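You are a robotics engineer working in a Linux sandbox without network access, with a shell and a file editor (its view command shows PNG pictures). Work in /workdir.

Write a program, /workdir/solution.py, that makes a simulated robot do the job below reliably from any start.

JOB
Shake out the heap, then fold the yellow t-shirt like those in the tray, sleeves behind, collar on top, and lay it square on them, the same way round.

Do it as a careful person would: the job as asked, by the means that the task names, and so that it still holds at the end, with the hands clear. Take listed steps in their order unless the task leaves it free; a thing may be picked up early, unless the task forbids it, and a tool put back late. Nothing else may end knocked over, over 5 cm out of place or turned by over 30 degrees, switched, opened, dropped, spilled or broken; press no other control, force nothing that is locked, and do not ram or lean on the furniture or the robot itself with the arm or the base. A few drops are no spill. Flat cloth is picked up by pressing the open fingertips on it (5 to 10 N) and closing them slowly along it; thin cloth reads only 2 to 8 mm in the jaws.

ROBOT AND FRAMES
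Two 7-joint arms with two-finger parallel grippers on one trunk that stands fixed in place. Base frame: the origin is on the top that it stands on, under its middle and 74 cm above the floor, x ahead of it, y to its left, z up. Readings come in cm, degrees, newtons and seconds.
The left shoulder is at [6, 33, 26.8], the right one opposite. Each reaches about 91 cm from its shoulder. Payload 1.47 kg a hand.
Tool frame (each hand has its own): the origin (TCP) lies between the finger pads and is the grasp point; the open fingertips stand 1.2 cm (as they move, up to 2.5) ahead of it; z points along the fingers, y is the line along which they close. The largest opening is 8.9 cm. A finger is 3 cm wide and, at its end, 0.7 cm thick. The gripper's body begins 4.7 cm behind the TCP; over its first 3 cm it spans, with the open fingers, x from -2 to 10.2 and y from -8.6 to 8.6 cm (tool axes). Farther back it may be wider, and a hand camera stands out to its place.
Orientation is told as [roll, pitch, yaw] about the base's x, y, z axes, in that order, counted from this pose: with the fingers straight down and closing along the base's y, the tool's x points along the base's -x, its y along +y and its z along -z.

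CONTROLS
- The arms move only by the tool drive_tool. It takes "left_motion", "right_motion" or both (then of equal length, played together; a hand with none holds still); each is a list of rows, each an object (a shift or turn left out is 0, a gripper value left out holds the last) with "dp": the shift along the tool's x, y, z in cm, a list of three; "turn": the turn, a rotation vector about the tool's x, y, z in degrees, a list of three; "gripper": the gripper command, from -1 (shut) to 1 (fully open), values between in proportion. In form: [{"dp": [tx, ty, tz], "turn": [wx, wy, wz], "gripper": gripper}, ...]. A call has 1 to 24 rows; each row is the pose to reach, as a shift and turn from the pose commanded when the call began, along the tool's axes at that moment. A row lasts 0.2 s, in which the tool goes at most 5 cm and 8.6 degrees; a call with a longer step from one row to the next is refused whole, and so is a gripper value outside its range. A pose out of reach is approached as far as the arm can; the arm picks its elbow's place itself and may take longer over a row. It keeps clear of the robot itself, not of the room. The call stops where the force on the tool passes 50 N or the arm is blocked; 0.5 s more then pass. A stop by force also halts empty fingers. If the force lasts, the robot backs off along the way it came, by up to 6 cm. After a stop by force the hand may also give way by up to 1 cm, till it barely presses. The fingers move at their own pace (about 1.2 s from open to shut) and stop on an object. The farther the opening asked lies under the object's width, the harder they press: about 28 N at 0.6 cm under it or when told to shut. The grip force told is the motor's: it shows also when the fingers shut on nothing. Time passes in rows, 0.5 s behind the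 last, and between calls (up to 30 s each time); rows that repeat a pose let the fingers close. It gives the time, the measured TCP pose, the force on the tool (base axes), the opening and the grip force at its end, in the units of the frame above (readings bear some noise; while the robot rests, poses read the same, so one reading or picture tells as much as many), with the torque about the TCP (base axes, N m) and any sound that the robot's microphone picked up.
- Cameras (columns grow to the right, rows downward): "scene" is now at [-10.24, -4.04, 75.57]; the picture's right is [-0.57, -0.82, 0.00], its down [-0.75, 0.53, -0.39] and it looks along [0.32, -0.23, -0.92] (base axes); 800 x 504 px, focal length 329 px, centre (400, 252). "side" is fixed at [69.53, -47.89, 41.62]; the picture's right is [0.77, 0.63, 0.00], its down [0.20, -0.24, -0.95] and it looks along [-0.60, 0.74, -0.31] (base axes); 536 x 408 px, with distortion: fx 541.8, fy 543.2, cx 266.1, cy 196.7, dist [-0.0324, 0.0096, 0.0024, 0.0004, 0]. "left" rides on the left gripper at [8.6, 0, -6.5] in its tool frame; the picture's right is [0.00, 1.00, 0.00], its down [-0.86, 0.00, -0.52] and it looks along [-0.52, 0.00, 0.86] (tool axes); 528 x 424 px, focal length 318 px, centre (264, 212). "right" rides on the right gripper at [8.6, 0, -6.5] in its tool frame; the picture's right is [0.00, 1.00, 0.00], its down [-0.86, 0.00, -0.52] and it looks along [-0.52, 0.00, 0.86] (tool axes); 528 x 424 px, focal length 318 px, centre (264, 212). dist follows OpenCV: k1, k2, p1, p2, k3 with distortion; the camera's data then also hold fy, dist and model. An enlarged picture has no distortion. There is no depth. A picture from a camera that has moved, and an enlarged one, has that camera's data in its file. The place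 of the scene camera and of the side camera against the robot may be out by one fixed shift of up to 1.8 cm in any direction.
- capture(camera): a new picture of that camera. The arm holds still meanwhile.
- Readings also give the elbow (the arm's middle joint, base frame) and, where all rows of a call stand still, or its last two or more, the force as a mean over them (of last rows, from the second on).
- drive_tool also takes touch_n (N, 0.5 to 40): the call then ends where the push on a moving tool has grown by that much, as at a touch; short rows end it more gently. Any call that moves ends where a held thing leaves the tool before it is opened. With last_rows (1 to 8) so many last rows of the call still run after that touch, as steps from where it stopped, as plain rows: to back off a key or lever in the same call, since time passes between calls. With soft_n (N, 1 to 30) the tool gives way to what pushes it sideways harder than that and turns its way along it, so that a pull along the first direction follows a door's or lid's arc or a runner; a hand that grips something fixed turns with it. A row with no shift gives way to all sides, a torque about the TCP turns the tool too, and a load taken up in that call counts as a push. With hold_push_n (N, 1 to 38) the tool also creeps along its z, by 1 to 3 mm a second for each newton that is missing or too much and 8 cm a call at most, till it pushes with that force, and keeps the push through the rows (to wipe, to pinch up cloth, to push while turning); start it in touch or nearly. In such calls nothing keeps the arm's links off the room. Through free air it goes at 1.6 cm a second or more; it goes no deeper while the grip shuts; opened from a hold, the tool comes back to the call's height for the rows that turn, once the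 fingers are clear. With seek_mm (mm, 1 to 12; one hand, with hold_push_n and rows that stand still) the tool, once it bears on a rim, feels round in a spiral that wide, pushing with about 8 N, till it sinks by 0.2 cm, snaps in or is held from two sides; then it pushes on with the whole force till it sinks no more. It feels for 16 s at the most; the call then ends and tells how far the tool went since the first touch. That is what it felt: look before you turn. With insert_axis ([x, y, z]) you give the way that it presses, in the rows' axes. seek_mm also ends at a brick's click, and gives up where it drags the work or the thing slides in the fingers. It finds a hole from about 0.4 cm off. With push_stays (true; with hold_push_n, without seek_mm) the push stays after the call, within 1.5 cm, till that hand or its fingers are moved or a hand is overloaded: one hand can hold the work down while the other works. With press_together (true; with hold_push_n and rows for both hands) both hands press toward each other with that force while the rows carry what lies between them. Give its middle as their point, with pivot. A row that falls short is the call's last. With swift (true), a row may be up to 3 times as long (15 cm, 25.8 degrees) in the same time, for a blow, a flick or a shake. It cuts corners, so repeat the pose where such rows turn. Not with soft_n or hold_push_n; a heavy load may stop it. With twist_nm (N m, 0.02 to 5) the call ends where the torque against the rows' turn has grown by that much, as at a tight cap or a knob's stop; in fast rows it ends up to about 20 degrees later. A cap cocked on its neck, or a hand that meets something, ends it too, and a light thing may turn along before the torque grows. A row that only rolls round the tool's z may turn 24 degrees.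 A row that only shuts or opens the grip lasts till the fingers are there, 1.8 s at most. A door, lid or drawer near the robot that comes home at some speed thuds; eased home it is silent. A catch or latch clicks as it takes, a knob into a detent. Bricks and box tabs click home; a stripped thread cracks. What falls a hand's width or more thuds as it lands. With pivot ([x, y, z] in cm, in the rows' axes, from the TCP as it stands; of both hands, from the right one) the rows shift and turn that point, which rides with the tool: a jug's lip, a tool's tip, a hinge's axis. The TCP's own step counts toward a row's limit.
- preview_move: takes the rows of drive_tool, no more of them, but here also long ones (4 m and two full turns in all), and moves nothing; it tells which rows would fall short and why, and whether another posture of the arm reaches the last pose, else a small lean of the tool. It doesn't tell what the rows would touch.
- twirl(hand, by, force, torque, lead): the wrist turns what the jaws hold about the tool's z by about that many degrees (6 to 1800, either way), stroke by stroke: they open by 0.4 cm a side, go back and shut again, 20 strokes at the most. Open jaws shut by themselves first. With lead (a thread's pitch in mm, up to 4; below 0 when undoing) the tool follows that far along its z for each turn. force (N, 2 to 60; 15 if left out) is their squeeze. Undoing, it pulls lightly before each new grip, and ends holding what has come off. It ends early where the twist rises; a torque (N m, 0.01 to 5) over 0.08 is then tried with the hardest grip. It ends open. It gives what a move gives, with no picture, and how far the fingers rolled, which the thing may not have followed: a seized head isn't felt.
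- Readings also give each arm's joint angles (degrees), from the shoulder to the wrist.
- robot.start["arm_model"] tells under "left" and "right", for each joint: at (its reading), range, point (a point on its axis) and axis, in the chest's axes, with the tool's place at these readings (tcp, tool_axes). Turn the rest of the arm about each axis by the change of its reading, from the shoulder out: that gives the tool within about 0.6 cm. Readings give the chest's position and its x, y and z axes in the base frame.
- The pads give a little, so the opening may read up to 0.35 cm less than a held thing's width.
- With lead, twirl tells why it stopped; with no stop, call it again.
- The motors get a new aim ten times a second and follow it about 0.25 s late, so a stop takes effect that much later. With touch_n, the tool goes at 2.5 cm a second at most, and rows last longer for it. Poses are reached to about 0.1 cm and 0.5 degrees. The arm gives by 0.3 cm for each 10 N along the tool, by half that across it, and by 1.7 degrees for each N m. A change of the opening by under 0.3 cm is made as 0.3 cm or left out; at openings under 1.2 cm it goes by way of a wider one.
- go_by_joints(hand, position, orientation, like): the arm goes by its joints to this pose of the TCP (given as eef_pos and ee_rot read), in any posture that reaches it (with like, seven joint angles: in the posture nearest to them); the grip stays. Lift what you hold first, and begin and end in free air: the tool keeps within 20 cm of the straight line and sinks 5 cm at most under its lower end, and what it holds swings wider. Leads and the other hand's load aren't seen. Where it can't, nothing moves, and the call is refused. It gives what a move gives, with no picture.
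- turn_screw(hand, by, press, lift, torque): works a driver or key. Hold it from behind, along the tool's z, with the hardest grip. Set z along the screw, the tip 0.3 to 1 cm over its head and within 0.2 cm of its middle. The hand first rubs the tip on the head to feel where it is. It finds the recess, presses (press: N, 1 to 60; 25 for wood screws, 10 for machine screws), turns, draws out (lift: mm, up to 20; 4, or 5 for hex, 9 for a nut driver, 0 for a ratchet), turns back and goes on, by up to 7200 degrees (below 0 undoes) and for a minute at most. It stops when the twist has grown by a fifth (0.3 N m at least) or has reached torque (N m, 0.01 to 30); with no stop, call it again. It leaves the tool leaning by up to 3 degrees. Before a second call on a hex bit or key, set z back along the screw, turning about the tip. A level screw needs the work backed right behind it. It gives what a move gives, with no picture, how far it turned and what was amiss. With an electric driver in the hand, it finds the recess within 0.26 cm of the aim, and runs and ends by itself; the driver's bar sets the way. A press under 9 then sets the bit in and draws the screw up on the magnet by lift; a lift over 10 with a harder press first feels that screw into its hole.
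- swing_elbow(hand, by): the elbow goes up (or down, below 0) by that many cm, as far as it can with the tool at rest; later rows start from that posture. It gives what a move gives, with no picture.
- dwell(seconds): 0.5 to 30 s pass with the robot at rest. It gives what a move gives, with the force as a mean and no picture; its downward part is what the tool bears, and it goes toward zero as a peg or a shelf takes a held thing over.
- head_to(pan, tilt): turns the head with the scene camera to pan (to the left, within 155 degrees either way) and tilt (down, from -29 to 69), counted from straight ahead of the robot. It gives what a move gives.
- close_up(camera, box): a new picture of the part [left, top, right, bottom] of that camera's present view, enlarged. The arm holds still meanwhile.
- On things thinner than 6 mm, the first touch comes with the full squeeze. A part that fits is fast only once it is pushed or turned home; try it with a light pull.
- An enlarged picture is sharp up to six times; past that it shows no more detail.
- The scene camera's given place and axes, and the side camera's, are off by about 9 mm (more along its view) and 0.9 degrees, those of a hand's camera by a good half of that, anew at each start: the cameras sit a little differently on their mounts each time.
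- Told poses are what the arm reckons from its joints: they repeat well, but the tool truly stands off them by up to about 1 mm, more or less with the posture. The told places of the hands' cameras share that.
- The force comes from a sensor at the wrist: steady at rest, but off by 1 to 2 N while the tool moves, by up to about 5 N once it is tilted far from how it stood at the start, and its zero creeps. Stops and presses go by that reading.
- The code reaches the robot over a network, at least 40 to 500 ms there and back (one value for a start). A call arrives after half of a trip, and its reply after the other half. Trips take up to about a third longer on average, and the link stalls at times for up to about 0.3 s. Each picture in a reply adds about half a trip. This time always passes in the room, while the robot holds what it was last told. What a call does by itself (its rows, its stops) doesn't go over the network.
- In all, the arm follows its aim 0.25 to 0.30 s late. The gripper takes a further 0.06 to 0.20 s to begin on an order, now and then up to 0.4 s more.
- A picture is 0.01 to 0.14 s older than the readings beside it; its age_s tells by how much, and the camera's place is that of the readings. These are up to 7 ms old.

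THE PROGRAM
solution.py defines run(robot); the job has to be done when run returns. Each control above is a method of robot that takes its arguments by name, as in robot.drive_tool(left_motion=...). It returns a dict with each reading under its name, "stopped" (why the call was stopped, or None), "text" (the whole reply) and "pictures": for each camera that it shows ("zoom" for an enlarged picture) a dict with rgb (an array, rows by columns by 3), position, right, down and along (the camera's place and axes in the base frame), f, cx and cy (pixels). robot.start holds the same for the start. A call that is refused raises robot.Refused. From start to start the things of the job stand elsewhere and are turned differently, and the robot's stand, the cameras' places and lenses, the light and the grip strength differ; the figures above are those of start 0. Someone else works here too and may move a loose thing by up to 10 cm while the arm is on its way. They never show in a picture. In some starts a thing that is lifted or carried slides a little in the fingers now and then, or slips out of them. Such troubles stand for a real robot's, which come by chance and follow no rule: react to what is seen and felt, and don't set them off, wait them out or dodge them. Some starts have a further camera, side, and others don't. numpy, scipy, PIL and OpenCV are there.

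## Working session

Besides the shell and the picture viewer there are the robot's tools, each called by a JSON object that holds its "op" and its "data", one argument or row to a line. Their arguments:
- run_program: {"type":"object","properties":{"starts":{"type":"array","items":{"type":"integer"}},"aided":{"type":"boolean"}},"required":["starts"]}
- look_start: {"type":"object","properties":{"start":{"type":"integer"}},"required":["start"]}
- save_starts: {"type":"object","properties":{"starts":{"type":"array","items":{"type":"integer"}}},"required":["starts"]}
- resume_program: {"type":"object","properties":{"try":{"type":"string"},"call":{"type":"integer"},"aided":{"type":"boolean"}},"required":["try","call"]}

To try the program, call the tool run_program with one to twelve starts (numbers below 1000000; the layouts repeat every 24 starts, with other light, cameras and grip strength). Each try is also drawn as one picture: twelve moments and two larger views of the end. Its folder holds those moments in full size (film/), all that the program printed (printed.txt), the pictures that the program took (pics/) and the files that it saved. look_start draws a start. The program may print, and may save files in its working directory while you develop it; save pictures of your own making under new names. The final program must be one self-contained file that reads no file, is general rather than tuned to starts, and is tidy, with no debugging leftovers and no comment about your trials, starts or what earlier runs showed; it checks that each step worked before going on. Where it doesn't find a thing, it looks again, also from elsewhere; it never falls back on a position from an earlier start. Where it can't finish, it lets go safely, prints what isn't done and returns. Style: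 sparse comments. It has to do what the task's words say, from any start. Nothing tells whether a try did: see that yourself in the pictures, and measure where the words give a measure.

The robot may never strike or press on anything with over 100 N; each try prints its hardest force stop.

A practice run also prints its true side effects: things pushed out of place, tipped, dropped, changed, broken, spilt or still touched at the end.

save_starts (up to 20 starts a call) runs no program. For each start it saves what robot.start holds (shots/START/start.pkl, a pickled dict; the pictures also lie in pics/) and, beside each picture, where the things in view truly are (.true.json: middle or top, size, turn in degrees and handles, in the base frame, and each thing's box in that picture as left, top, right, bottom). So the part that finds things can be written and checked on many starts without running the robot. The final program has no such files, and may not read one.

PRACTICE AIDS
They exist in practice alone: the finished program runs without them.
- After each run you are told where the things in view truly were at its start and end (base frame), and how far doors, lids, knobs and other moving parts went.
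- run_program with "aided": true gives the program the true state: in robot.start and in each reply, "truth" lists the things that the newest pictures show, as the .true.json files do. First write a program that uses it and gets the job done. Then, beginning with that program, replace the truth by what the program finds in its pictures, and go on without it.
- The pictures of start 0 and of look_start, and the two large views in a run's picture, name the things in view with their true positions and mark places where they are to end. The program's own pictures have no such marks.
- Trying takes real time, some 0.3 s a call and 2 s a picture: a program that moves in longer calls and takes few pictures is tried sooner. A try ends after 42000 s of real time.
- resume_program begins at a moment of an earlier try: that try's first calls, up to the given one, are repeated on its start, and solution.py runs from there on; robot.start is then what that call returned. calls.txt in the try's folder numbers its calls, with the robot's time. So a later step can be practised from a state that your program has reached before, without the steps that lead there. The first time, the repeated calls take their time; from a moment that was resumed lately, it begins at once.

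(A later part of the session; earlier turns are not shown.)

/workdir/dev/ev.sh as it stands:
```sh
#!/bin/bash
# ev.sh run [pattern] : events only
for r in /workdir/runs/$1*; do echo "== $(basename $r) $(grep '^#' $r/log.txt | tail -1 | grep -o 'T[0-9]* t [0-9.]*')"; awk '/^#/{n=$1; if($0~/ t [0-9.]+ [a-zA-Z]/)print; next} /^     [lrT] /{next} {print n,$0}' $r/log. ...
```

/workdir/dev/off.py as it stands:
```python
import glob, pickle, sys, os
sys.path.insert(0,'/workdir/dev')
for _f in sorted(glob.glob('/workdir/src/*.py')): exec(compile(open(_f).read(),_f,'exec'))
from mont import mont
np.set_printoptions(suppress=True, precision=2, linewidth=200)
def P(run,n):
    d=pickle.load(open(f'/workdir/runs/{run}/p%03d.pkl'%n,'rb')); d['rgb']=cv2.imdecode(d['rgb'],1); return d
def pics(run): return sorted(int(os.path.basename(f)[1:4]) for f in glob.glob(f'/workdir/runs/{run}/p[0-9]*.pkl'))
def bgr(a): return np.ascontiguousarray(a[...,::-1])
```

{"op": "run_program", "data": {
  "starts": [336,339,342,344,345,348,351,352,354,356,358,359],
  "aided": true
}}

```text
start 336: the program ran to its end; ended at 287 s after 194 calls; force stops 0; side effects: none; picture: runs/039_start336/film.png
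truly, at the start (base frame, cm): yellow t-shirt middle [9.1, -15.7, 3.2], its own corners (two of the hem, then the upper outer ends) [[9.5, -23.6, 0.1], [8.6, -16.4, 0.1], [18.9, -10.8, 0.1], [1.4, -21.2, 0.1]], the middle of its top edge [11.3, -7.3, 0.5], 20% lying open
truly, at the end (base frame, cm): yellow t-shirt middle [-31.3, -21.8, 5.9], its own corners (two of the hem, then the upper outer ends) [[-39.0, -11.9, 4.2], [-25.5, -14.8, 5.1], [-26.3, -19.0, 5.5], [-34.2, -18.8, 5.1]], the middle of its top edge [-28.7, -10.5, 4.9], 29% lying open; folded green t-shirt middle [-31.1, -20.8, 3.6], turned -18.0 degrees; clothes tray middle [-31.4, -21.0, 1.3], turned -110.0 degrees

start 339: the program ran to its end; ended at 272 s after 185 calls; force stops 0; side effects: none; picture: runs/039_start339/film.png
truly, at the start (base frame, cm): yellow t-shirt middle [40.7, 9.1, 3.2], its own corners (two of the hem, then the upper outer ends) [[48.6, 9.5, 0.1], [41.4, 8.6, 0.1], [35.8, 18.9, 0.1], [46.2, 1.4, 0.1]], the middle of its top edge [32.3, 11.3, 0.5], 20% lying open; folded green t-shirt middle [45.3, -28.8, 3.6], turned 66.0 degrees; folded blue t-shirt middle [45.5, -29.7, 1.5], turned 63.0 degrees; clothes tray middle [45.4, -29.2, 1.3], turned -25.0 degrees
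truly, at the end (base frame, cm): yellow t-shirt middle [42.8, 3.7, 0.8], its own corners (two of the hem, then the upper outer ends) [[20.5, 3.5, 1.8], [21.3, 8.3, 1.7], [52.5, 0.7, 2.6], [52.8, -1.9, 2.3]], the middle of its top edge [62.7, 1.8, 0.2], 52% lying open; folded green t-shirt middle [45.3, -28.8, 3.6], turned 66.0 degrees; folded blue t-shirt middle [45.5, -29.7, 1.5], turned 63.0 degrees; clothes tray middle [45.4, -29.2, 1.3], turned -25.0 degrees

start 342: the program ran to its end; ended at 310 s after 191 calls; force stops 0; side effects: none; picture: runs/039_start342/film.png
truly, at the start (base frame, cm): yellow t-shirt middle [14.1, -15.7, 3.2], its own corners (two of the hem, then the upper outer ends) [[14.5, -23.6, 0.1], [13.6, -16.4, 0.1], [23.9, -10.8, 0.1], [6.4, -21.2, 0.1]], the middle of its top edge [16.3, -7.3, 0.5], 20% lying open
truly, at the end (base frame, cm): yellow t-shirt middle [-26.4, -24.9, 6.0], its own corners (two of the hem, then the upper outer ends) [[-36.5, -18.9, 5.6], [-25.4, -15.6, 5.4], [-23.7, -20.2, 5.6], [-26.4, -24.1, 5.1]], the middle of its top edge [-29.2, -13.1, 4.8], 28% lying open; folded green t-shirt middle [-27.1, -23.1, 3.6], turned 11.0 degrees; folded blue t-shirt middle [-28.0, -23.2, 1.5], turned 8.0 degrees; clothes tray middle [-27.3, -23.5, 1.3], turned -80.0 degrees

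start 344: the program ran to its end; ended at 297 s after 204 calls; force stops 0; side effects: none; picture: runs/039_start344/film.png
truly, at the start (base frame, cm): yellow t-shirt middle [14.1, -15.7, 3.2], its own corners (two of the hem, then the upper outer ends) [[14.5, -23.6, 0.1], [13.6, -16.4, 0.1], [23.9, -10.8, 0.1], [6.4, -21.2, 0.1]], the middle of its top edge [16.3, -7.3, 0.5], 20% lying open
truly, at the end (base frame, cm): yellow t-shirt middle [-19.3, -24.3, 6.0], its own corners (two of the hem, then the upper outer ends) [[-27.1, -16.3, 5.4], [-15.6, -15.1, 5.1], [-14.6, -19.8, 5.9], [-20.4, -24.4, 5.7]], the middle of its top edge [-20.6, -12.3, 4.8], 28% lying open; folded green t-shirt middle [-19.6, -21.9, 3.6], turned 3.0 degrees; folded blue t-shirt middle [-20.1, -21.9, 1.5], turned 1.0 degrees; clothes tray middle [-19.9, -22.2, 1.3], turned -88.0 degrees

start 345: the program ran to its end; ended at 218 s after 158 calls; force stops 0; side effects: none; picture: runs/039_start345/film.png
truly, at the start (base frame, cm): yellow t-shirt middle [50.7, 9.1, 3.2], its own corners (two of the hem, then the upper outer ends) [[58.6, 9.5, 0.1], [51.4, 8.6, 0.1], [45.8, 18.9, 0.1], [56.2, 1.4, 0.1]], the middle of its top edge [42.3, 11.3, 0.5], 20% lying open; folded green t-shirt middle [54.1, -27.3, 3.6], turned 65.0 degrees; folded blue t-shirt middle [54.3, -28.2, 1.5], turned 63.0 degrees; clothes tray middle [54.2, -27.7, 1.3], turned -26.0 degrees
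truly, at the end (base frame, cm): yellow t-shirt middle [54.6, -27.7, 6.0], its own corners (two of the hem, then the upper outer ends) [[46.0, -29.3, 5.0], [51.6, -19.1, 5.0], [52.6, -27.3, 5.8], [50.7, -30.1, 5.5]], the middle of its top edge [43.3, -22.6, 4.5], 30% lying open; folded blue t-shirt middle [54.3, -28.2, 1.5], turned 63.0 degrees; clothes tray middle [54.2, -27.7, 1.3], turned -26.0 degrees

start 348: the program ran to its end; ended at 295 s after 194 calls; force stops 0; side effects: none; picture: runs/039_start348/film.png
truly, at the start (base frame, cm): yellow t-shirt middle [14.1, -15.7, 3.2], its own corners (two of the hem, then the upper outer ends) [[14.5, -23.6, 0.1], [13.6, -16.4, 0.1], [23.9, -10.8, 0.1], [6.4, -21.2, 0.1]], the middle of its top edge [16.3, -7.3, 0.5], 20% lying open
truly, at the end (base frame, cm): yellow t-shirt middle [-15.3, -25.6, 6.0], its own corners (two of the hem, then the upper outer ends) [[-24.5, -19.9, 5.3], [-12.3, -17.3, 5.0], [-9.3, -18.7, 6.9], [-15.7, -23.5, 5.2]], the middle of its top edge [-17.1, -13.5, 4.8], 29% lying open; folded green t-shirt middle [-16.1, -24.0, 3.6], turned 5.0 degrees; folded blue t-shirt middle [-16.7, -24.0, 1.5], turned 2.0 degrees; clothes tray middle [-16.4, -24.3, 1.3], turned -86.0 degrees

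start 351: the program ran to its end; ended at 296 s after 193 calls; force stops 0; side effects: none; picture: runs/039_start351/film.png
truly, at the start (base frame, cm): yellow t-shirt middle [14.1, -15.7, 3.2], its own corners (two of the hem, then the upper outer ends) [[14.5, -23.6, 0.1], [13.6, -16.4, 0.1], [23.9, -10.8, 0.1], [6.4, -21.2, 0.1]], the middle of its top edge [16.3, -7.3, 0.5], 20% lying open
truly, at the end (base frame, cm): yellow t-shirt middle [-28.1, -25.4, 5.9], its own corners (two of the hem, then the upper outer ends) [[-39.4, -18.4, 5.2], [-23.9, -17.0, 5.2], [-23.6, -20.5, 5.6], [-30.3, -22.8, 5.2]], the middle of its top edge [-29.1, -13.5, 4.8], 29% lying open; folded green t-shirt middle [-28.6, -23.0, 3.6], turned -1.0 degrees; folded blue t-shirt middle [-28.7, -23.1, 1.5], turned -4.0 degrees; clothes tray middle [-28.9, -23.2, 1.3], turned -92.0 degrees

start 352: the program ran to its end; ended at 242 s after 152 calls; force stops 0; side effects: none; picture: runs/039_start352/film.png
truly, at the start (base frame, cm): yellow t-shirt middle [9.1, -15.7, 3.2], its own corners (two of the hem, then the upper outer ends) [[9.5, -23.6, 0.1], [8.6, -16.4, 0.1], [18.9, -10.8, 0.1], [1.4, -21.2, 0.1]], the middle of its top edge [11.3, -7.3, 0.5], 20% lying open
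truly, at the end (base frame, cm): yellow t-shirt middle [-56.8, 9.4, 1.3], its own corners (two of the hem, then the upper outer ends) [[-63.2, 21.7, 0.3], [-67.4, 6.8, 0.5], [-59.5, 5.8, 1.8], [-57.2, 12.0, 2.1]], the middle of its top edge [-67.6, 10.3, 0.3], 28% lying open; folded green t-shirt middle [-23.1, -21.0, 3.6], turned -10.0 degrees; folded blue t-shirt middle [-23.0, -21.2, 1.5], turned -12.0 degrees; clothes tray middle [-23.4, -21.2, 1.3], turned -101.0 degrees

start 354: the program ran to its end; ended at 243 s after 177 calls; force stops 0; side effects: none; picture: runs/039_start354/film.png
truly, at the start (base frame, cm): yellow t-shirt middle [40.7, 9.1, 3.2], its own corners (two of the hem, then the upper outer ends) [[48.6, 9.5, 0.1], [41.4, 8.6, 0.1], [35.8, 18.9, 0.1], [46.2, 1.4, 0.1]], the middle of its top edge [32.3, 11.3, 0.5], 20% lying open
truly, at the end (base frame, cm): yellow t-shirt middle [45.0, -33.1, 5.8], its own corners (two of the hem, then the upper outer ends) [[36.3, -36.7, 5.1], [39.3, -26.6, 5.4], [41.6, -32.3, 5.6], [42.1, -37.3, 5.6]], the middle of its top edge [32.5, -31.4, 4.8], 32% lying open; folded green t-shirt middle [43.8, -33.1, 3.6], turned 80.0 degrees; folded blue t-shirt middle [44.0, -32.9, 1.5], turned 78.0 degrees; clothes tray middle [44.0, -33.4, 1.3], turned -11.0 degrees

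start 356: the program ran to its end; ended at 254 s after 178 calls; force stops 0; side effects: none; picture: runs/039_start356/film.png
truly, at the start (base frame, cm): yellow t-shirt middle [41.3, 10.9, 3.2], its own corners (two of the hem, then the upper outer ends) [[33.4, 10.5, 0.1], [40.6, 11.4, 0.1], [46.2, 1.1, 0.1], [35.8, 18.6, 0.1]], the middle of its top edge [49.7, 8.7, 0.5], 21% lying open
truly, at the end (base frame, cm): yellow t-shirt middle [42.1, 4.0, 0.7], its own corners (two of the hem, then the upper outer ends) [[19.9, 3.0, 1.6], [20.2, 8.1, 1.8], [51.9, 2.6, 2.9], [49.2, -1.2, 1.9]], the middle of its top edge [61.7, 1.9, 0.2], 54% lying open; folded green t-shirt middle [40.1, -29.8, 3.6], turned 111.0 degrees; folded blue t-shirt middle [40.3, -30.2, 1.5], turned 109.0 degrees; clothes tray middle [40.5, -30.0, 1.3], turned 20.0 degrees

start 358: the program ran to its end; ended at 332 s after 203 calls; force stops 0; side effects: none; picture: runs/039_start358/film.png
truly, at the start (base frame, cm): yellow t-shirt middle [59.1, -20.7, 3.2], its own corners (two of the hem, then the upper outer ends) [[59.5, -28.6, 0.1], [58.6, -21.4, 0.1], [68.9, -15.8, 0.1], [51.4, -26.2, 0.1]], the middle of its top edge [61.3, -12.3, 0.5], 20% lying open; folded green t-shirt middle [31.4, -22.1, 3.6], turned 14.0 degrees; folded blue t-shirt middle [30.5, -22.2, 1.5], turned 11.0 degrees; clothes tray middle [31.2, -22.4, 1.3], turned -78.0 degrees
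truly, at the end (base frame, cm): yellow t-shirt middle [31.3, -24.0, 6.0], its own corners (two of the hem, then the upper outer ends) [[24.4, -18.7, 5.1], [33.6, -16.5, 5.4], [31.7, -21.1, 5.4], [31.1, -25.5, 5.7]], the middle of its top edge [27.1, -11.4, 4.8], 30% lying open; folded green t-shirt middle [31.4, -22.1, 3.6], turned 14.0 degrees; folded blue t-shirt middle [30.5, -22.2, 1.5], turned 11.0 degrees; clothes tray middle [31.2, -22.4, 1.3], turned -78.0 degrees

start 359: the program ran to its end; ended at 360 s after 204 calls; force stops 0; side effects: none; picture: runs/039_start359/film.png
truly, at the start (base frame, cm): yellow t-shirt middle [14.1, -15.7, 3.2], its own corners (two of the hem, then the upper outer ends) [[14.5, -23.6, 0.1], [13.6, -16.4, 0.1], [23.9, -10.8, 0.1], [6.4, -21.2, 0.1]], the middle of its top edge [16.3, -7.3, 0.5], 20% lying open
truly, at the end (base frame, cm): yellow t-shirt middle [-28.2, -20.8, 6.0], its own corners (two of the hem, then the upper outer ends) [[-38.3, -16.1, 5.3], [-30.1, -10.7, 5.0], [-26.9, -16.2, 6.4], [-34.2, -19.2, 5.9]], the middle of its top edge [-33.4, -10.9, 4.8], 27% lying open; folded green t-shirt middle [-28.8, -19.2, 3.6], turned 27.0 degrees; folded blue t-shirt middle [-28.7, -19.6, 1.5], turned 24.0 degrees; clothes tray middle [-28.9, -19.6, 1.3], turned -65.0 degrees
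```

```bash
cd /workdir; python3 dev/tr.py 039; dev/ev.sh 039 "Trying|Starting|TIME|edges|Trace|Error|go_by|corner|packet|!.*(force|block)" 170 | grep -v "changed by as much" | head -150; T=1 python3 dev/se.py 4 480 039:-1
```

```text
336 193 ( -7.8 -10.9 6.6) (  9.2 -10.4 6.6) (-11.2   6.3 4.2) (  9.0  10.4 5.2) neck [-0.9 10.5] 4.9 c [ 0.1 -1. ] 5.9 top 8.0 own [[-10, 6], [3, 7], [4, 3], [-4, 1]] est [0.  0.2] 0.2
342 190 ( -7.5 -11.7 6.4) (  8.9 -10.4 7.3) ( -8.6   7.8 6.1) (  8.0  10.7 5.7) neck [-0.2 10.2] 4.8 c [ 0.3 -1.9] 6.0 top 8.1 own [[-8, 6], [3, 7], [4, 2], [0, -1]] est [ 0.1 -0. ] 0.5
344 203 ( -8.9 -11.7 6.3) (  8.9 -11.0 5.8) (-10.0   6.7 5.0) (  7.6   9.3 5.2) neck [-0.5  9.6] 4.8 c [ 0.2 -2.4] 6.0 top 8.1 own [[-7, 6], [4, 7], [5, 2], [-1, -2]] est [-0.1  0. ] 1.3
345 157 ( -7.9 -10.5 6.9) (  9.0  -9.6 6.7) ( -9.3  10.8 4.7) (  9.4  10.0 4.7) neck [-0.3 11.8] 4.5 c [-0.2 -0.6] 6.0 top 7.9 own [[-5, 6], [6, 6], [-1, 1], [-4, 2]] est [0.  0.9] 1.5
348 193 ( -8.6 -11.5 5.9) (  9.0 -11.0 6.2) ( -8.7   7.9 4.8) (  8.8  10.2 5.3) neck [-0.1 10.5] 4.8 c [ 0.7 -1.7] 6.0 top 8.2 own [[-8, 5], [4, 6], [7, 5], [0, 0]] est [-0.1  0.1] 0.8
351 192 ( -7.3 -12.2 6.5) (  8.8 -11.0 6.4) (-11.6   3.8 4.5) (  8.1   9.6 5.6) neck [-0.7  9.5] 4.8 c [ 0.5 -2.4] 5.9 top 8.2 own [[-11, 4], [5, 6], [5, 3], [-2, 0]] est [0.1 0.2] 0.6
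039_start354 176 -
358 202 ( -9.1 -10.6 6.1) (  8.6 -11.0 6.3) (-10.0   8.9 4.9) (  7.4   9.8 5.0) neck [-1.6 11.4] 4.8 c [-0.6 -1.8] 6.0 top 8.5 own [[-6, 5], [3, 5], [1, 1], [-1, -3]] est [-0.1  0.2] 1.0
359 203 ( -8.2 -11.2 5.7) (  8.8 -10.0 6.6) ( -9.6   7.5 5.5) (  8.7   9.5 5.5) neck [-0.3  9.5] 4.8 c [-0.2 -1.7] 6.0 top 8.0 own [[-7, 7], [3, 8], [3, 2], [-5, 2]] est [ 0.  -0.1] -0.1
== 039_start336 T3529 t 286.8
#139 packet [-47.6 12. ] 186.26 [20.3 43.8] 0.92
#153 packet [-60.1 10.5] 186.51 [20.1 22.4] 0.91
#159 packet [-60.1 10.5] 186.49 [20.1 22.4] 0.91
#193 edges [ 1.7 -0.4 0.4 0.7] 3.08 [21.1 22.9] 0.84
== 039_start339 T2747 t 271.8
#105 packet [41.2 4.1] -4.77 [17.7 43.8] 0.95
#118 Trying again: the way is out of reach.
#125 packet [41.3 4.1] -4.78 [17.7 43.8] 0.95
#138 Trying again: the way is out of reach.
#145 packet [41.2 4.1] -4.70 [17.6 43.7] 0.95
#158 Trying again: the way is out of reach.
#166 packet [41.2 4.1] -4.74 [17.7 43.7] 0.95
#179 Trying again: the way is out of reach.
#184 Starting over: a step failed again and again.
#184 TIME
== 039_start342 T3806 t 309.7
#137 packet [-45.2 6.6] 184.35 [19.5 43.6] 0.89
#150 packet [-57.5 5.2] 184.35 [18.4 22. ] 0.91
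#156 packet [-57.5 5.2] 184.33 [18.4 22.1] 0.91
#190 edges [ 0.8 0.2 -0.5 0.3] 4.30 [19. 22.9] 0.85
== 039_start344 T3858 t 297.1
#142 corner 1 12.04 1.02 ['left']
#151 packet [-44.1 5.8] -175.77 [19. 43.6] 0.92
#164 packet [-57.4 4.8] 186.90 [19.2 22.6] 0.87
#170 packet [-57.4 4.8] 186.90 [19.1 22.6] 0.87
#203 edges [ 0.4 0.9 -0.3 -0.6] 1.82 [18.9 22.8] 0.88
== 039_start345 T3312 t 218.1
#109 packet [50.4 6.7] 1.05 [19. 43.7] 0.92
#122 packet [62.7 6.7] 3.24 [19.3 22.7] 0.89
#126 packet [62.7 6.7] 3.21 [19.3 22.7] 0.89
#157 edges [ 0.9 -0.7 0.4 1.2] 0.63 [20.2 23.3] 0.85
== 039_start348 T3648 t 294.9
#141 packet [-44.9 4.6] 187.09 [19.6 43.6] 0.91
#154 packet [-57.3 2.8] 187.33 [19. 22.3] 0.91
#160 packet [-57.3 2.8] 187.36 [19. 22.3] 0.91
#193 edges [-0.2 0.5 0.7 0.7] 1.01 [19.4 24. ] 0.85
== 039_start351 T3764 t 295.5
#140 packet [-44.8 8.3] 180.93 [19.5 43.7] 0.91
#153 packet [-57.4 7.7] 180.78 [19.1 21.7] 0.92
#159 packet [-57.4 7.7] 180.75 [19.1 21.7] 0.92
#192 edges [ 1.6 0.9 0.6 -0.1] 5.10 [21.2 23. ] 0.80
== 039_start352 T3035 t 241.5
#138 packet [-45.8 10.7] 183.03 [20.7 43.2] 0.88
#151 packet [-57.5 10.7] 175.51 [21.5 21.8] 0.86
#151 Starting over: the shirt has lost its shape.
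#151 TIME
== 039_start354 T3421 t 242.9
#110 packet [41.1 -0.9] 1.95 [20.3 43.6] 0.92
#118 Trying again: the cloth is not in the fingers.
#126 packet [41.3 -0.9] 1.90 [20.4 43.4] 0.92
#141 packet [53. -0.5] 1.08 [20.4 21.5] 0.91
#145 packet [53. -0.5] 1.10 [20.4 21.5] 0.91
#176 edges [0.6 0.1 1. 0.8] -0.41 [21.1 23.8] 0.87
== 039_start356 T2626 t 253.4
#103 packet [40.6 4.1] -3.06 [19.7 43.3] 0.91
#117 Trying again: the way is out of reach.
#122 packet [40.6 4.1] -3.01 [19.7 43.3] 0.91
#136 Trying again: the way is out of reach.
#141 packet [40.6 4.1] -3.03 [19.7 43.3] 0.91
#155 Trying again: the way is out of reach.
#160 packet [40.6 4.1] -3.02 [19.7 43.3] 0.91
#174 Trying again: the way is out of reach.
#177 Starting over: a step failed again and again.
#177 TIME
== 039_start358 T4370 t 331.5
#154 packet [48.3 11.7] -3.61 [18.5 44.4] 0.93
#167 packet [61. 10.4] 2.77 [19.4 22. ] 0.92
#171 packet [61. 10.4] 2.78 [19.4 22. ] 0.92
#202 edges [ 1.2 0.2 -0.6 0.6] 2.01 [19.3 23.4] 0.89
== 039_start359 T4427 t 359.3
#143 corner 1 14.40 4.12 ['left']
#151 packet [-47.9 9.2] 195.43 [18. 43.7] 0.95
#164 packet [-60.4 6.1] 196.83 [18.9 22. ] 0.92
#170 packet [-60.4 6.1] 196.82 [18.9 22. ] 0.92
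#203 edges [ 0.3 0.2 -0.5 0. ] 4.74 [19. 22.3] 0.87
12
```

View /workdir/view/a.jpg

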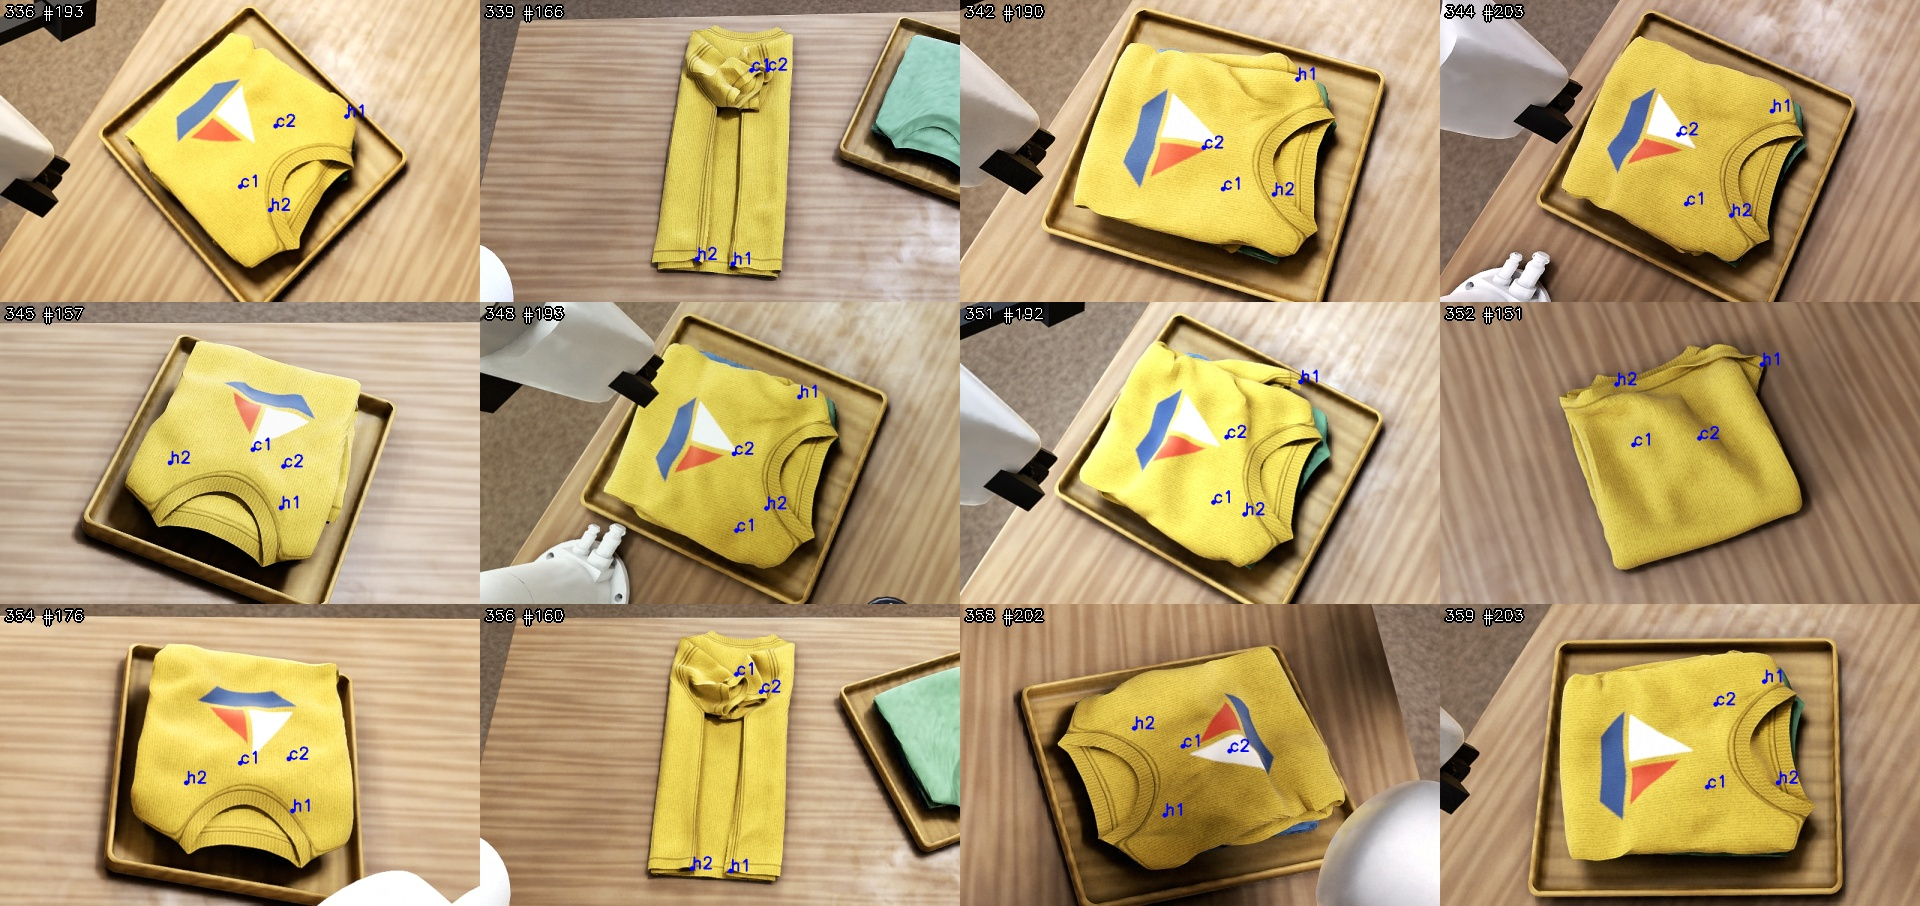

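```bash
cd /workdir && awk '/^#105 /,/^#121 /' runs/039_start339/log.txt | cut -c1-330 | head -80
```

```text
#105 close_up [] {'camera': 'scene', 'box': [243, 148, 510, 316]} T2501 t None  
SEE
packet [41.2  4.1] -4.77900332765102 [17.7 43.8] 0.9547494164932205
fit [19.5  5.7] -5.505539202998678 0.20680641315232792 0.6261384292223389 [[8.9, 9.2, 9.4, 9.4], [8.5, 8.5, 8.2, 8.0]]
#106 preview_move [17] {} T2502 t None  left hand would fall short: row 9 (row 9: the arm would meet the robot's body; short by 0.4 cm and 0.0 degrees; another posture of the arm reaches the last pose)
short left 9 [20.1 13.   2.7 84.5 -5.3 28.5  4.8] 0.6986274719238281
#107 preview_move [17] {} T2504 t None  every row is in reach
take margin 0.5157472696801513 {'l': array([20.2, 12.9,  2.8, 84.5, -0.9, 25.7,  4.8]), 'r': array([18.8, -0.2,  3. , 84.5, -8. ,  0.8,  4.8])}
#108 drive_tool [12] {'swift': True} T2512 t 168.9  
     l [20.83, 13.19, 13.56] [-8.9, -38.6, -95.3] [1.4, 0.9, -0.1] 4.63 0.0 [  9 -46  13 175  56  66  69]
     r [18.93, -0.18, 13.95] [8.4, 0.1, -95.7] [0.1, 0.0, -0.1] 4.76 0.1 [ 34 -21  39 150   7  44 -18]
#109 capture [] {'camera': 'scene'} T2514 t None  
#110 drive_tool [1] {'swift': True} T2517 t 170.4  
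     l [20.74, 13.32, 5.97] [-8.5, -38.9, -95.7] [0.5, 1.0, -0.4] 4.63 0.0 [ 13 -24  16 176  72  48  48]
     r [18.77, -0.3, 6.42] [7.6, -0.3, -95.2] [0.1, -0.4, -0.4] 4.76 0.1 [ 26  -7  46 154  -6  29  -8]
#111 capture [] {'camera': 'scene'} T2518 t None  
#112 drive_tool [4] {'touch_n': 12} T2521 t 172.0  
     l [20.74, 13.35, 5.95] [-8.3, -38.8, -95.7] [1.0, 0.7, -0.3] 4.63 0.0 [ 13 -24  16 176  73  48  49]
     r [18.79, -0.22, 5.65] [7.7, -0.1, -95.2] [0.0, -0.1, -0.1] 4.76 0.1 [ 25  -4  47 154  -9  28  -5]
     ! left hand out of reach, approached as far as the arm can: row 1 (row 1: the arm would meet the robot's body; short by 0.8 cm and 7.0 degrees)
#113 drive_tool [4] {'touch_n': 12} T2523 t 173.0  
     l [20.74, 13.35, 5.95] [-8.3, -38.8, -95.7] [1.0, 0.7, -0.2] 4.63 0.1 [ 13 -24  16 176  73  48  49]
     r [18.8, -0.22, 5.21] [8.1, -0.1, -95.7] [0.3, -0.2, -0.3] 4.76 0.1 [ 24  -3  47 154 -12  27  -2]
     ! left hand out of reach, approached as far as the arm can: row 1 (row 1: the arm would meet the robot's body; short by 0.8 cm and 6.0 degrees)
#114 drive_tool [4] {'touch_n': 12} T2525 t 174.1  
     l [20.74, 13.35, 5.95] [-8.3, -38.8, -95.7] [1.0, 0.7, -0.3] 4.63 0.1 [ 13 -24  16 176  73  48  49]
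     r [18.8, -0.2, 5.02] [8.2, -0.1, -95.7] [0.2, -0.1, -0.3] 4.76 0.0 [ 24  -3  47 154 -14  26  -1]
     ! left hand out of reach, approached as far as the arm can: row 1 (row 1: the arm would meet the robot's body; short by 0.8 cm and 6.0 degrees)
#115 drive_tool [4] {'touch_n': 12} T2527 t 175.1  
     l [20.74, 13.35, 5.95] [-8.3, -38.8, -95.7] [1.0, 0.6, -0.3] 4.63 0.0 [ 13 -24  16 176  73  48  49]
     r [18.76, -0.3, 4.81] [7.6, -0.2, -95.2] [0.1, -0.2, -0.2] 4.76 0.0 [ 24  -2  47 154 -13  26  -2]
     ! left hand out of reach, approached as far as the arm can: row 1 (row 1: the arm would meet the robot's body; short by 0.8 cm and 6.0 degrees)
#116 drive_tool [4] {'touch_n': 12} T2529 t 176.1  
     l [20.74, 13.35, 5.95] [-8.3, -38.8, -95.7] [1.0, 0.7, -0.4] 4.63 0.0 [ 13 -24  16 176  73  48  49]
     r [18.77, -0.21, 4.81] [7.7, -0.1, -95.2] [0.2, -0.1, -0.1] 4.76 0.1 [ 24  -2  47 154 -14  26  -1]
     ! left hand out of reach, approached as far as the arm can: row 1 (row 1: the arm would meet the robot's body; short by 0.8 cm and 6.0 degrees)
#117 drive_tool [4] {'touch_n': 12} T2531 t 177.1  
     l [20.74, 13.35, 5.95] [-8.3, -38.8, -95.7] [1.0, 0.7, -0.3] 4.63 0.2 [ 13 -24  16 176  73  48  49]
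     r [18.77, -0.2, 4.82] [7.7, -0.1, -95.2] [0.1, -0.1, -0.1] 4.76 0.1 [ 24  -2  47 154 -14  26  -1]
     ! left hand out of reach, approached as far as the arm can: row 1 (row 1: the arm would meet the robot's body; short by 0.8 cm and 6.0 degrees)
#118 drive_tool [4] {'touch_n': 12} T2533 t 178.2  
     l [20.74, 13.35, 5.95] [-8.3, -38.8, -95.7] [1.0, 0.7, -0.2] 4.63 0.1 [ 13 -24  16 176  73  48  49]
     r [18.78, -0.31, 4.8] [8.2, -0.1, -95.7] [-0.1, -0.2, -0.2] 4.76 0.1 [ 24  -2  47 155 -14  26   0]
     ! left hand out of reach, approached as far as the arm can: row 1 (row 1: the arm would meet the robot's body; short by 0.8 cm and 6.0 degrees)
Trying again: the way is out of reach.
#119 preview_move [5] {} T2534 t None  every row is in reach
#120 drive_tool [8] {} T2538 t 180.9  
     l [20.73, 12.76, 16.89] [-11.5, -25.5, -95.4] [1.5, 0.5, -0.5] 6.57 0.1 [ 10 -49  20 166  45  72  86]
#121 preview_move [5] {} T2539 t None  every row is in reach
```

```bash
cd /workdir && dev/ev.sh 039 "fit|side|corner|widths|place" 200 | head -190
```

```text
== 039_start336 T3529 t 286.8
#24 table 39.0 89.0 43.0 42.0 place [-27. 13.5] 186.0
#55 widths [0.27]
#68 widths [0.48]
#95 widths [0.27, 0.37]
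#103 STAGE fold_sides
#105 fit [-28.2 22.6] 186.24 0.16 0.72 [[16.2, 16.5, 21.2, 20.2], [16.2, 16.3, 19.9, 19.6]]
#113 widths [0.27, 0.31]
#113 side -1 ['right', 'left'] [([-18.9, 30.5]), ([-14.2, 3.5])] 9.20 9.38
#121 STAGE fold_sides
#123 fit [-26. 13.] 184.09 0.14 0.53 [[8.8, 9.4, 9.7, 10.0], [15.9, 16.0, 21.0, 20.6]]
#130 widths [0.2]
#130 side 1 ['left'] [([19.2, 30.7]), ([14. , 3.5])] 0 9.38
#135 STAGE fold_sides
#137 fit [-26. 13.5] 184.85 0.15 0.55 [[9.2, 9.6, 9.8, 9.9], [11.2, 10.4, 9.8, 9.9]]
#139 fit [-25.9 13.9] 185.56 0.25 0.69 [[9.5, 9.8, 9.8, 9.9], [10.6, 9.9, 9.5, 9.7]]
#147 widths [0.54, 0.37]
#167 widths [0.85, 0.85]
== 039_start339 T2747 t 271.8
#18 table 67.0 5.0 41.0 94.0 place [21. 6.] -6.0
#27 widths [0.32]
#38 widths [0.32]
#62 widths [0.32, 0.28]
#71 STAGE fold_sides
#73 fit [21.5 14.8] -5.90 0.19 0.69 [[16.0, 16.1, 19.6, 19.7], [15.9, 16.0, 18.4, 18.8]]
#80 widths [0.43, 0.28]
#80 side 1 ['right', 'left'] [([16.8, 32.5]), ([14. , 3.5])] 8.83 9.45
#88 STAGE fold_sides
#90 fit [20. 5.7] -5.28 0.18 0.50 [[16.0, 16.1, 24.3, 24.3], [8.8, 8.8, 8.5, 8.3]]
#97 widths [0.24, 0.28]
#97 side -1 ['left', 'right'] [([-22.5, 31.6]), ([-14.1, 3.5])] 0.0 9.45
#101 STAGE fold_sides
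#103 fit [19.8 5.7] -5.38 0.13 0.40 [[9.0, 9.3, 9.4, 9.5], [8.6, 8.6, 8.3, 8.2]]
#105 fit [19.5 5.7] -5.50 0.20 0.62 [[8.9, 9.2, 9.4, 9.4], [8.5, 8.5, 8.2, 8.0]]
#125 fit [19.5 5.7] -5.55 0.20 0.62 [[8.8, 9.2, 9.4, 9.4], [8.6, 8.5, 8.2, 8.1]]
#145 fit [19.5 5.6] -5.46 0.20 0.61 [[8.9, 9.3, 9.4, 9.5], [8.5, 8.5, 8.2, 8.0]]
#166 fit [19.5 5.7] -5.46 0.20 0.62 [[8.9, 9.2, 9.4, 9.4], [8.5, 8.5, 8.2, 8.0]]
== 039_start342 T3806 t 309.7
#23 table 46.0 84.0 43.0 43.0 place [-24. 7.5] 186.0
#54 widths [0.25]
#67 widths [0.32]
#93 widths [0.32, 0.36]
#103 STAGE fold_sides
#105 fit [-24.9 16.2] 184.73 0.14 0.39 [[16.1, 15.9, 19.6, 19.8], [16.1, 15.9, 19.7, 20.2]]
#112 widths [0.29, 0.32]
#112 side -1 ['right', 'left'] [([-17.8, 31.7]), ([-14.2, 3.5])] 8.75 9.42
#120 STAGE fold_sides
#122 fit [-23.5 7. ] 183.26 0.19 0.70 [[8.6, 8.8, 8.7, 8.5], [16.0, 16.0, 22.7, 22.6]]
#129 widths [0.29]
#129 side 1 ['left'] [([21. , 31.9]), ([14.1, 3.5])] 0 9.42
#133 STAGE fold_sides
#135 fit [-23.5 6.7] 183.07 0.20 0.62 [[8.3, 8.6, 8.6, 8.4], [11.3, 10.5, 9.2, 9.1]]
#137 fit [-23.4 7.1] 183.68 0.33 0.74 [[8.7, 8.8, 8.7, 8.4], [10.8, 10.1, 9.0, 9.0]]
#144 widths [0.29, 0.55]
#165 widths [0.76, 0.76]
== 039_start344 T3858 t 297.1
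#23 table 45.0 84.0 44.5 41.0 place [-24. 7.5] 186.0
#54 widths [0.39]
#67 widths [0.32]
#93 widths [0.28, 0.37]
#103 STAGE fold_sides
#105 fit [-24.9 16.2] 185.46 0.35 1.03 [[16.2, 16.1, 18.9, 19.0], [16.1, 16.1, 20.7, 20.0]]
#112 widths [0.28, 0.32]
#112 side -1 ['right', 'left'] [([-17.3, 32.8]), ([-14.2, 3.5])] 8.72 9.35
#120 STAGE fold_sides
#122 fit [-22.6 7.6] 185.16 0.16 0.44 [[8.7, 9.2, 9.3, 9.0], [15.8, 16.0, 22.6, 22.2]]
#129 widths [0.21]
#129 side 1 ['left'] [([21. , 31.1]), ([13.9, 3.5])] 0 9.35
#133 STAGE fold_sides
#135 fit [-22.6 7.6] 185.39 0.16 0.57 [[8.7, 9.1, 9.2, 8.9], [12.0, 11.1, 10.0, 9.9]]
#142 widths [0.37]
#142 corner 1 12.04 1.02 ['left']
#147 STAGE fold_sides
#149 fit [-22.5 7.2] 184.90 0.22 0.93 [[8.4, 9.0, 9.1, 8.8], [8.5, 9.9, 10.0, 10.2]]
#151 fit [-22.4 7.2] 185.07 0.36 1.19 [[8.3, 8.8, 8.9, 8.6], [8.4, 9.9, 10.1, 10.3]]
#158 widths [0.44, 0.53]
#178 widths [0.76, 0.81]
== 039_start345 T3312 t 218.1
#17 table 77.0 5.0 41.0 88.5 place [30. 6.] 0.0
#26 widths [0.37]
#37 widths [0.37]
#61 widths [0.37, 0.37]
#69 STAGE fold_sides
#71 fit [29.9 14.7] -0.21 0.21 0.75 [[16.1, 16.4, 18.3, 18.8], [16.1, 16.2, 19.7, 19.3]]
#78 widths [0.3, 0.22]
#78 side 1 ['right', 'left'] [([17.9, 30.7]), ([14.2, 3.5])] 8.73 9.36
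#86 STAGE fold_sides
#88 fit [29.2 6.2] 1.02 0.26 0.92 [[15.8, 16.1, 22.8, 22.8], [8.7, 9.0, 9.3, 9.5]]
#101 widths [0.22, 0.22]
#101 side -1 ['left', 'right'] [([-20.9, 31.9]), ([-13.9, 3.5])] -0.0 9.36
#105 STAGE fold_sides
#107 fit [29. 6.] -0.06 0.19 0.81 [[9.0, 9.8, 10.5, 10.6], [8.6, 8.5, 8.5, 8.6]]
#109 fit [28.5 5.8] 0.32 0.29 1.02 [[9.0, 9.9, 10.4, 10.5], [8.3, 8.4, 8.5, 8.6]]
#116 widths [0.41, 0.37]
#133 widths [0.81, 0.78]
== 039_start348 T3648 t 294.9
#27 table 45.5 84.0 44.5 40.5 place [-24. 6.] 186.0
#58 widths [0.22]
#71 widths [0.33]
#97 widths [0.22, 0.33]
#106 STAGE fold_sides
#108 fit [-24.8 14.9] 186.11 0.16 0.48 [[16.0, 16.0, 18.6, 18.7], [16.1, 16.0, 20.3, 19.8]]
#116 widths [0.3, 0.33]
#116 side -1 ['right', 'left'] [([-16.7, 31.3]), ([-14.1, 3.5])] 8.98 9.35
#124 STAGE fold_sides
#126 fit [-23.4 6. ] 185.53 0.19 0.89 [[8.5, 9.1, 9.2, 9.2], [16.0, 15.9, 23.3, 23.2]]
#133 widths [0.22]
#133 side 1 ['left'] [([21.6, 31.3]), ([14.1, 3.5])] 0 9.35
#137 STAGE fold_sides
#139 fit [-23.4 6.1] 185.98 0.20 0.74 [[8.6, 9.0, 9.1, 9.0], [11.1, 10.3, 9.4, 9.7]]
#141 fit [-23.3 6.3] 186.25 0.32 0.92 [[8.7, 9.1, 9.1, 9.0], [10.8, 10.1, 9.3, 9.6]]
#148 widths [0.33, 0.55]
#168 widths [0.78, 0.7]
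== 039_start351 T3764 t 295.5
#24 table 46.0 84.0 43.5 42.0 place [-24. 7.5] 180.0
#55 widths [0.25]
#68 widths [0.31]
#94 widths [0.28, 0.28]
#104 STAGE fold_sides
#106 fit [-23.6 16.4] 179.55 0.14 0.50 [[16.0, 16.1, 19.9, 20.0], [16.0, 16.2, 19.9, 19.9]]
#115 widths [0.31, 0.25]
#115 side -1 ['right', 'left'] [([-18.3, 31.3]), ([-14.1, 3.5])] 8.93 9.43
#123 STAGE fold_sides
#125 fit [-23.1 7.3] 178.93 0.16 0.49 [[8.5, 9.0, 9.5, 9.5], [15.9, 16.0, 21.1, 21.5]]
#132 widths [0.31]
#132 side 1 ['left'] [([19.4, 31.4]), ([14. , 3.5])] 0 9.43
#136 STAGE fold_sides
#138 fit [-23.1 7.6] 179.50 0.14 0.45 [[8.7, 9.0, 9.4, 9.4], [10.9, 10.1, 9.2, 9.3]]
#140 fit [-23. 7.8] 179.73 0.25 0.64 [[8.9, 9.2, 9.5, 9.5], [10.6, 9.8, 9.0, 9.1]]
#147 widths [0.4, 0.43]
#167 widths [0.81, 0.81]
== 039_start352 T3035 t 241.5
#24 table 42.5 89.0 44.0 41.5 place [-25.5 10.5] 186.0
#55 widths [0.23]
#68 widths [0.29]
#94 widths [0.33, 0.4]
#103 STAGE fold_sides
#105 fit [-26. 19.4] 182.54 0.52 0.90 [[16.1, 16.1, 20.2, 19.5], [16.6, 16.3, 20.2, 19.9]]
#112 widths [0.23, 0.33]
#112 side -1 ['right', 'left'] [([-18.1, 30.9]), ([-14.2, 3.5])] 8.95 9.36
#121 STAGE fold_sides
#123 fit [-24. 10.3] 181.29 0.33 0.97 [[8.9, 9.3, 9.3, 9.2], [16.0, 16.0, 21.4, 21.2]]
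#130 widths [0.23]
#130 side 1 ['left'] [([19.6, 30.8]), ([14.1, 3.5])] 0 9.36
#134 STAGE fold_sides
#136 fit [-24.1 10.8] 182.31 0.35 1.16 [[9.4, 9.5, 9.4, 9.1], [11.6, 10.1, 9.7, 9.7]]
#138 fit [-23.6 9.5] 179.34 0.50 1.21 [[8.3, 9.1, 9.3, 9.6], [12.5, 10.9, 9.4, 9.3]]
#145 widths [0.29, 0.4]
#151 fit [-24.7 7.3] 175.81 10.90 22.53 [[0.0, 0.0, 9.6, 9.7], [0.0, 0.0, 10.0, 11.7]]
== 039_start354 T3421 t 242.9
#17 table 67.0 5.0 41.0 92.5 place [21. -1.5] 0.0
#26 widths [0.41]
#37 widths [0.31]
#62 widths [0.31, 0.29]
#70 STAGE fold_sides
#72 fit [20.6 7.9] 0.12 0.16 0.55 [[16.0, 16.0, 19.2, 19.3], [15.8, 16.1, 20.7, 19.6]]
#79 widths [0.19, 0.29]
#79 side 1 ['right', 'left'] [([18.4, 30.5]), ([13.9, 3.5])] 9.40 9.67
#87 STAGE fold_sides
#89 fit [19.9 -1.4] 1.51 0.25 0.71 [[16.0, 15.9, 23.1, 22.9], [9.3, 9.8, 10.0, 10.2]]
#102 widths [0.24, 0.31]
#102 side -1 ['left', 'right'] [([-21.5, 31.3]), ([-14.1, 3.5])] -0.0 9.67
#106 STAGE fold_sides
#108 fit [19.6 -1. ] 1.17 0.16 0.59 [[8.6, 9.7, 10.0, 10.0], [10.0, 10.1, 10.2, 10.4]]
#110 fit [19.2 -1.1] 1.34 0.20 0.60 [[8.5, 9.7, 9.9, 9.9], [9.8, 10.0, 10.1, 10.3]]
#126 fit [19.5 -1.2] 1.51 0.29 0.84 [[8.7, 9.8, 9.9, 9.9], [9.8, 10.0, 10.2, 10.3]]
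#134 widths [0.29, 0.43]
#152 widths [0.72, 0.79]
== 039_start356 T2626 t 253.4
#17 table 67.0 5.0 41.0 93.0 place [21. 6.] -6.0
#26 widths [0.16]
#37 widths [0.28]
#61 widths [0.28, 0.36]
#69 STAGE fold_sides
#71 fit [21.4 15.5] -6.45 0.14 0.52 [[16.2, 16.3, 21.3, 19.9], [16.5, 16.1, 20.8, 19.5]]
#78 widths [0.28, 0.32]
#78 side 1 ['right', 'left'] [([18.6, 30.2]), ([14.4, 3.5])] 9.48 9.62
#86 STAGE fold_sides
#88 fit [19.5 5.8] -3.79 0.37 1.16 [[15.9, 15.9, 23.7, 23.6], [9.4, 9.6, 9.7, 10.0]]
#95 widths [0.24, 0.28]
#95 side -1 ['left', 'right'] [([-21.9, 31.3]), ([-14. , 3.5])] 0.0 9.62
#99 STAGE fold_sides
#101 fit [19.1 5.4] -4.51 0.22 0.63 [[9.1, 9.8, 10.4, 10.6], [9.1, 9.1, 8.9, 9.2]]
#103 fit [18.8 5.6] -4.59 0.37 0.89 [[8.8, 9.6, 10.2, 10.4], [9.3, 9.3, 9.0, 9.2]]
#122 fit [18.8 5.7] -4.68 0.37 0.86 [[8.8, 9.5, 10.2, 10.4], [9.3, 9.3, 9.1, 9.3]]
#141 fit [18.8 5.6] -4.74 0.36 0.78 [[8.8, 9.6, 10.3, 10.5], [9.3, 9.3, 9.0, 9.1]]
#160 fit [18.8 5.7] -4.88 0.36 0.77 [[8.8, 9.6, 10.3, 10.5], [9.3, 9.3, 8.9, 9.1]]
== 039_start358 T4370 t 331.5
#17 table 91.0 5.0 39.0 110.0 place [28.5 13.5] -12.0
#26 widths [0.23]
```

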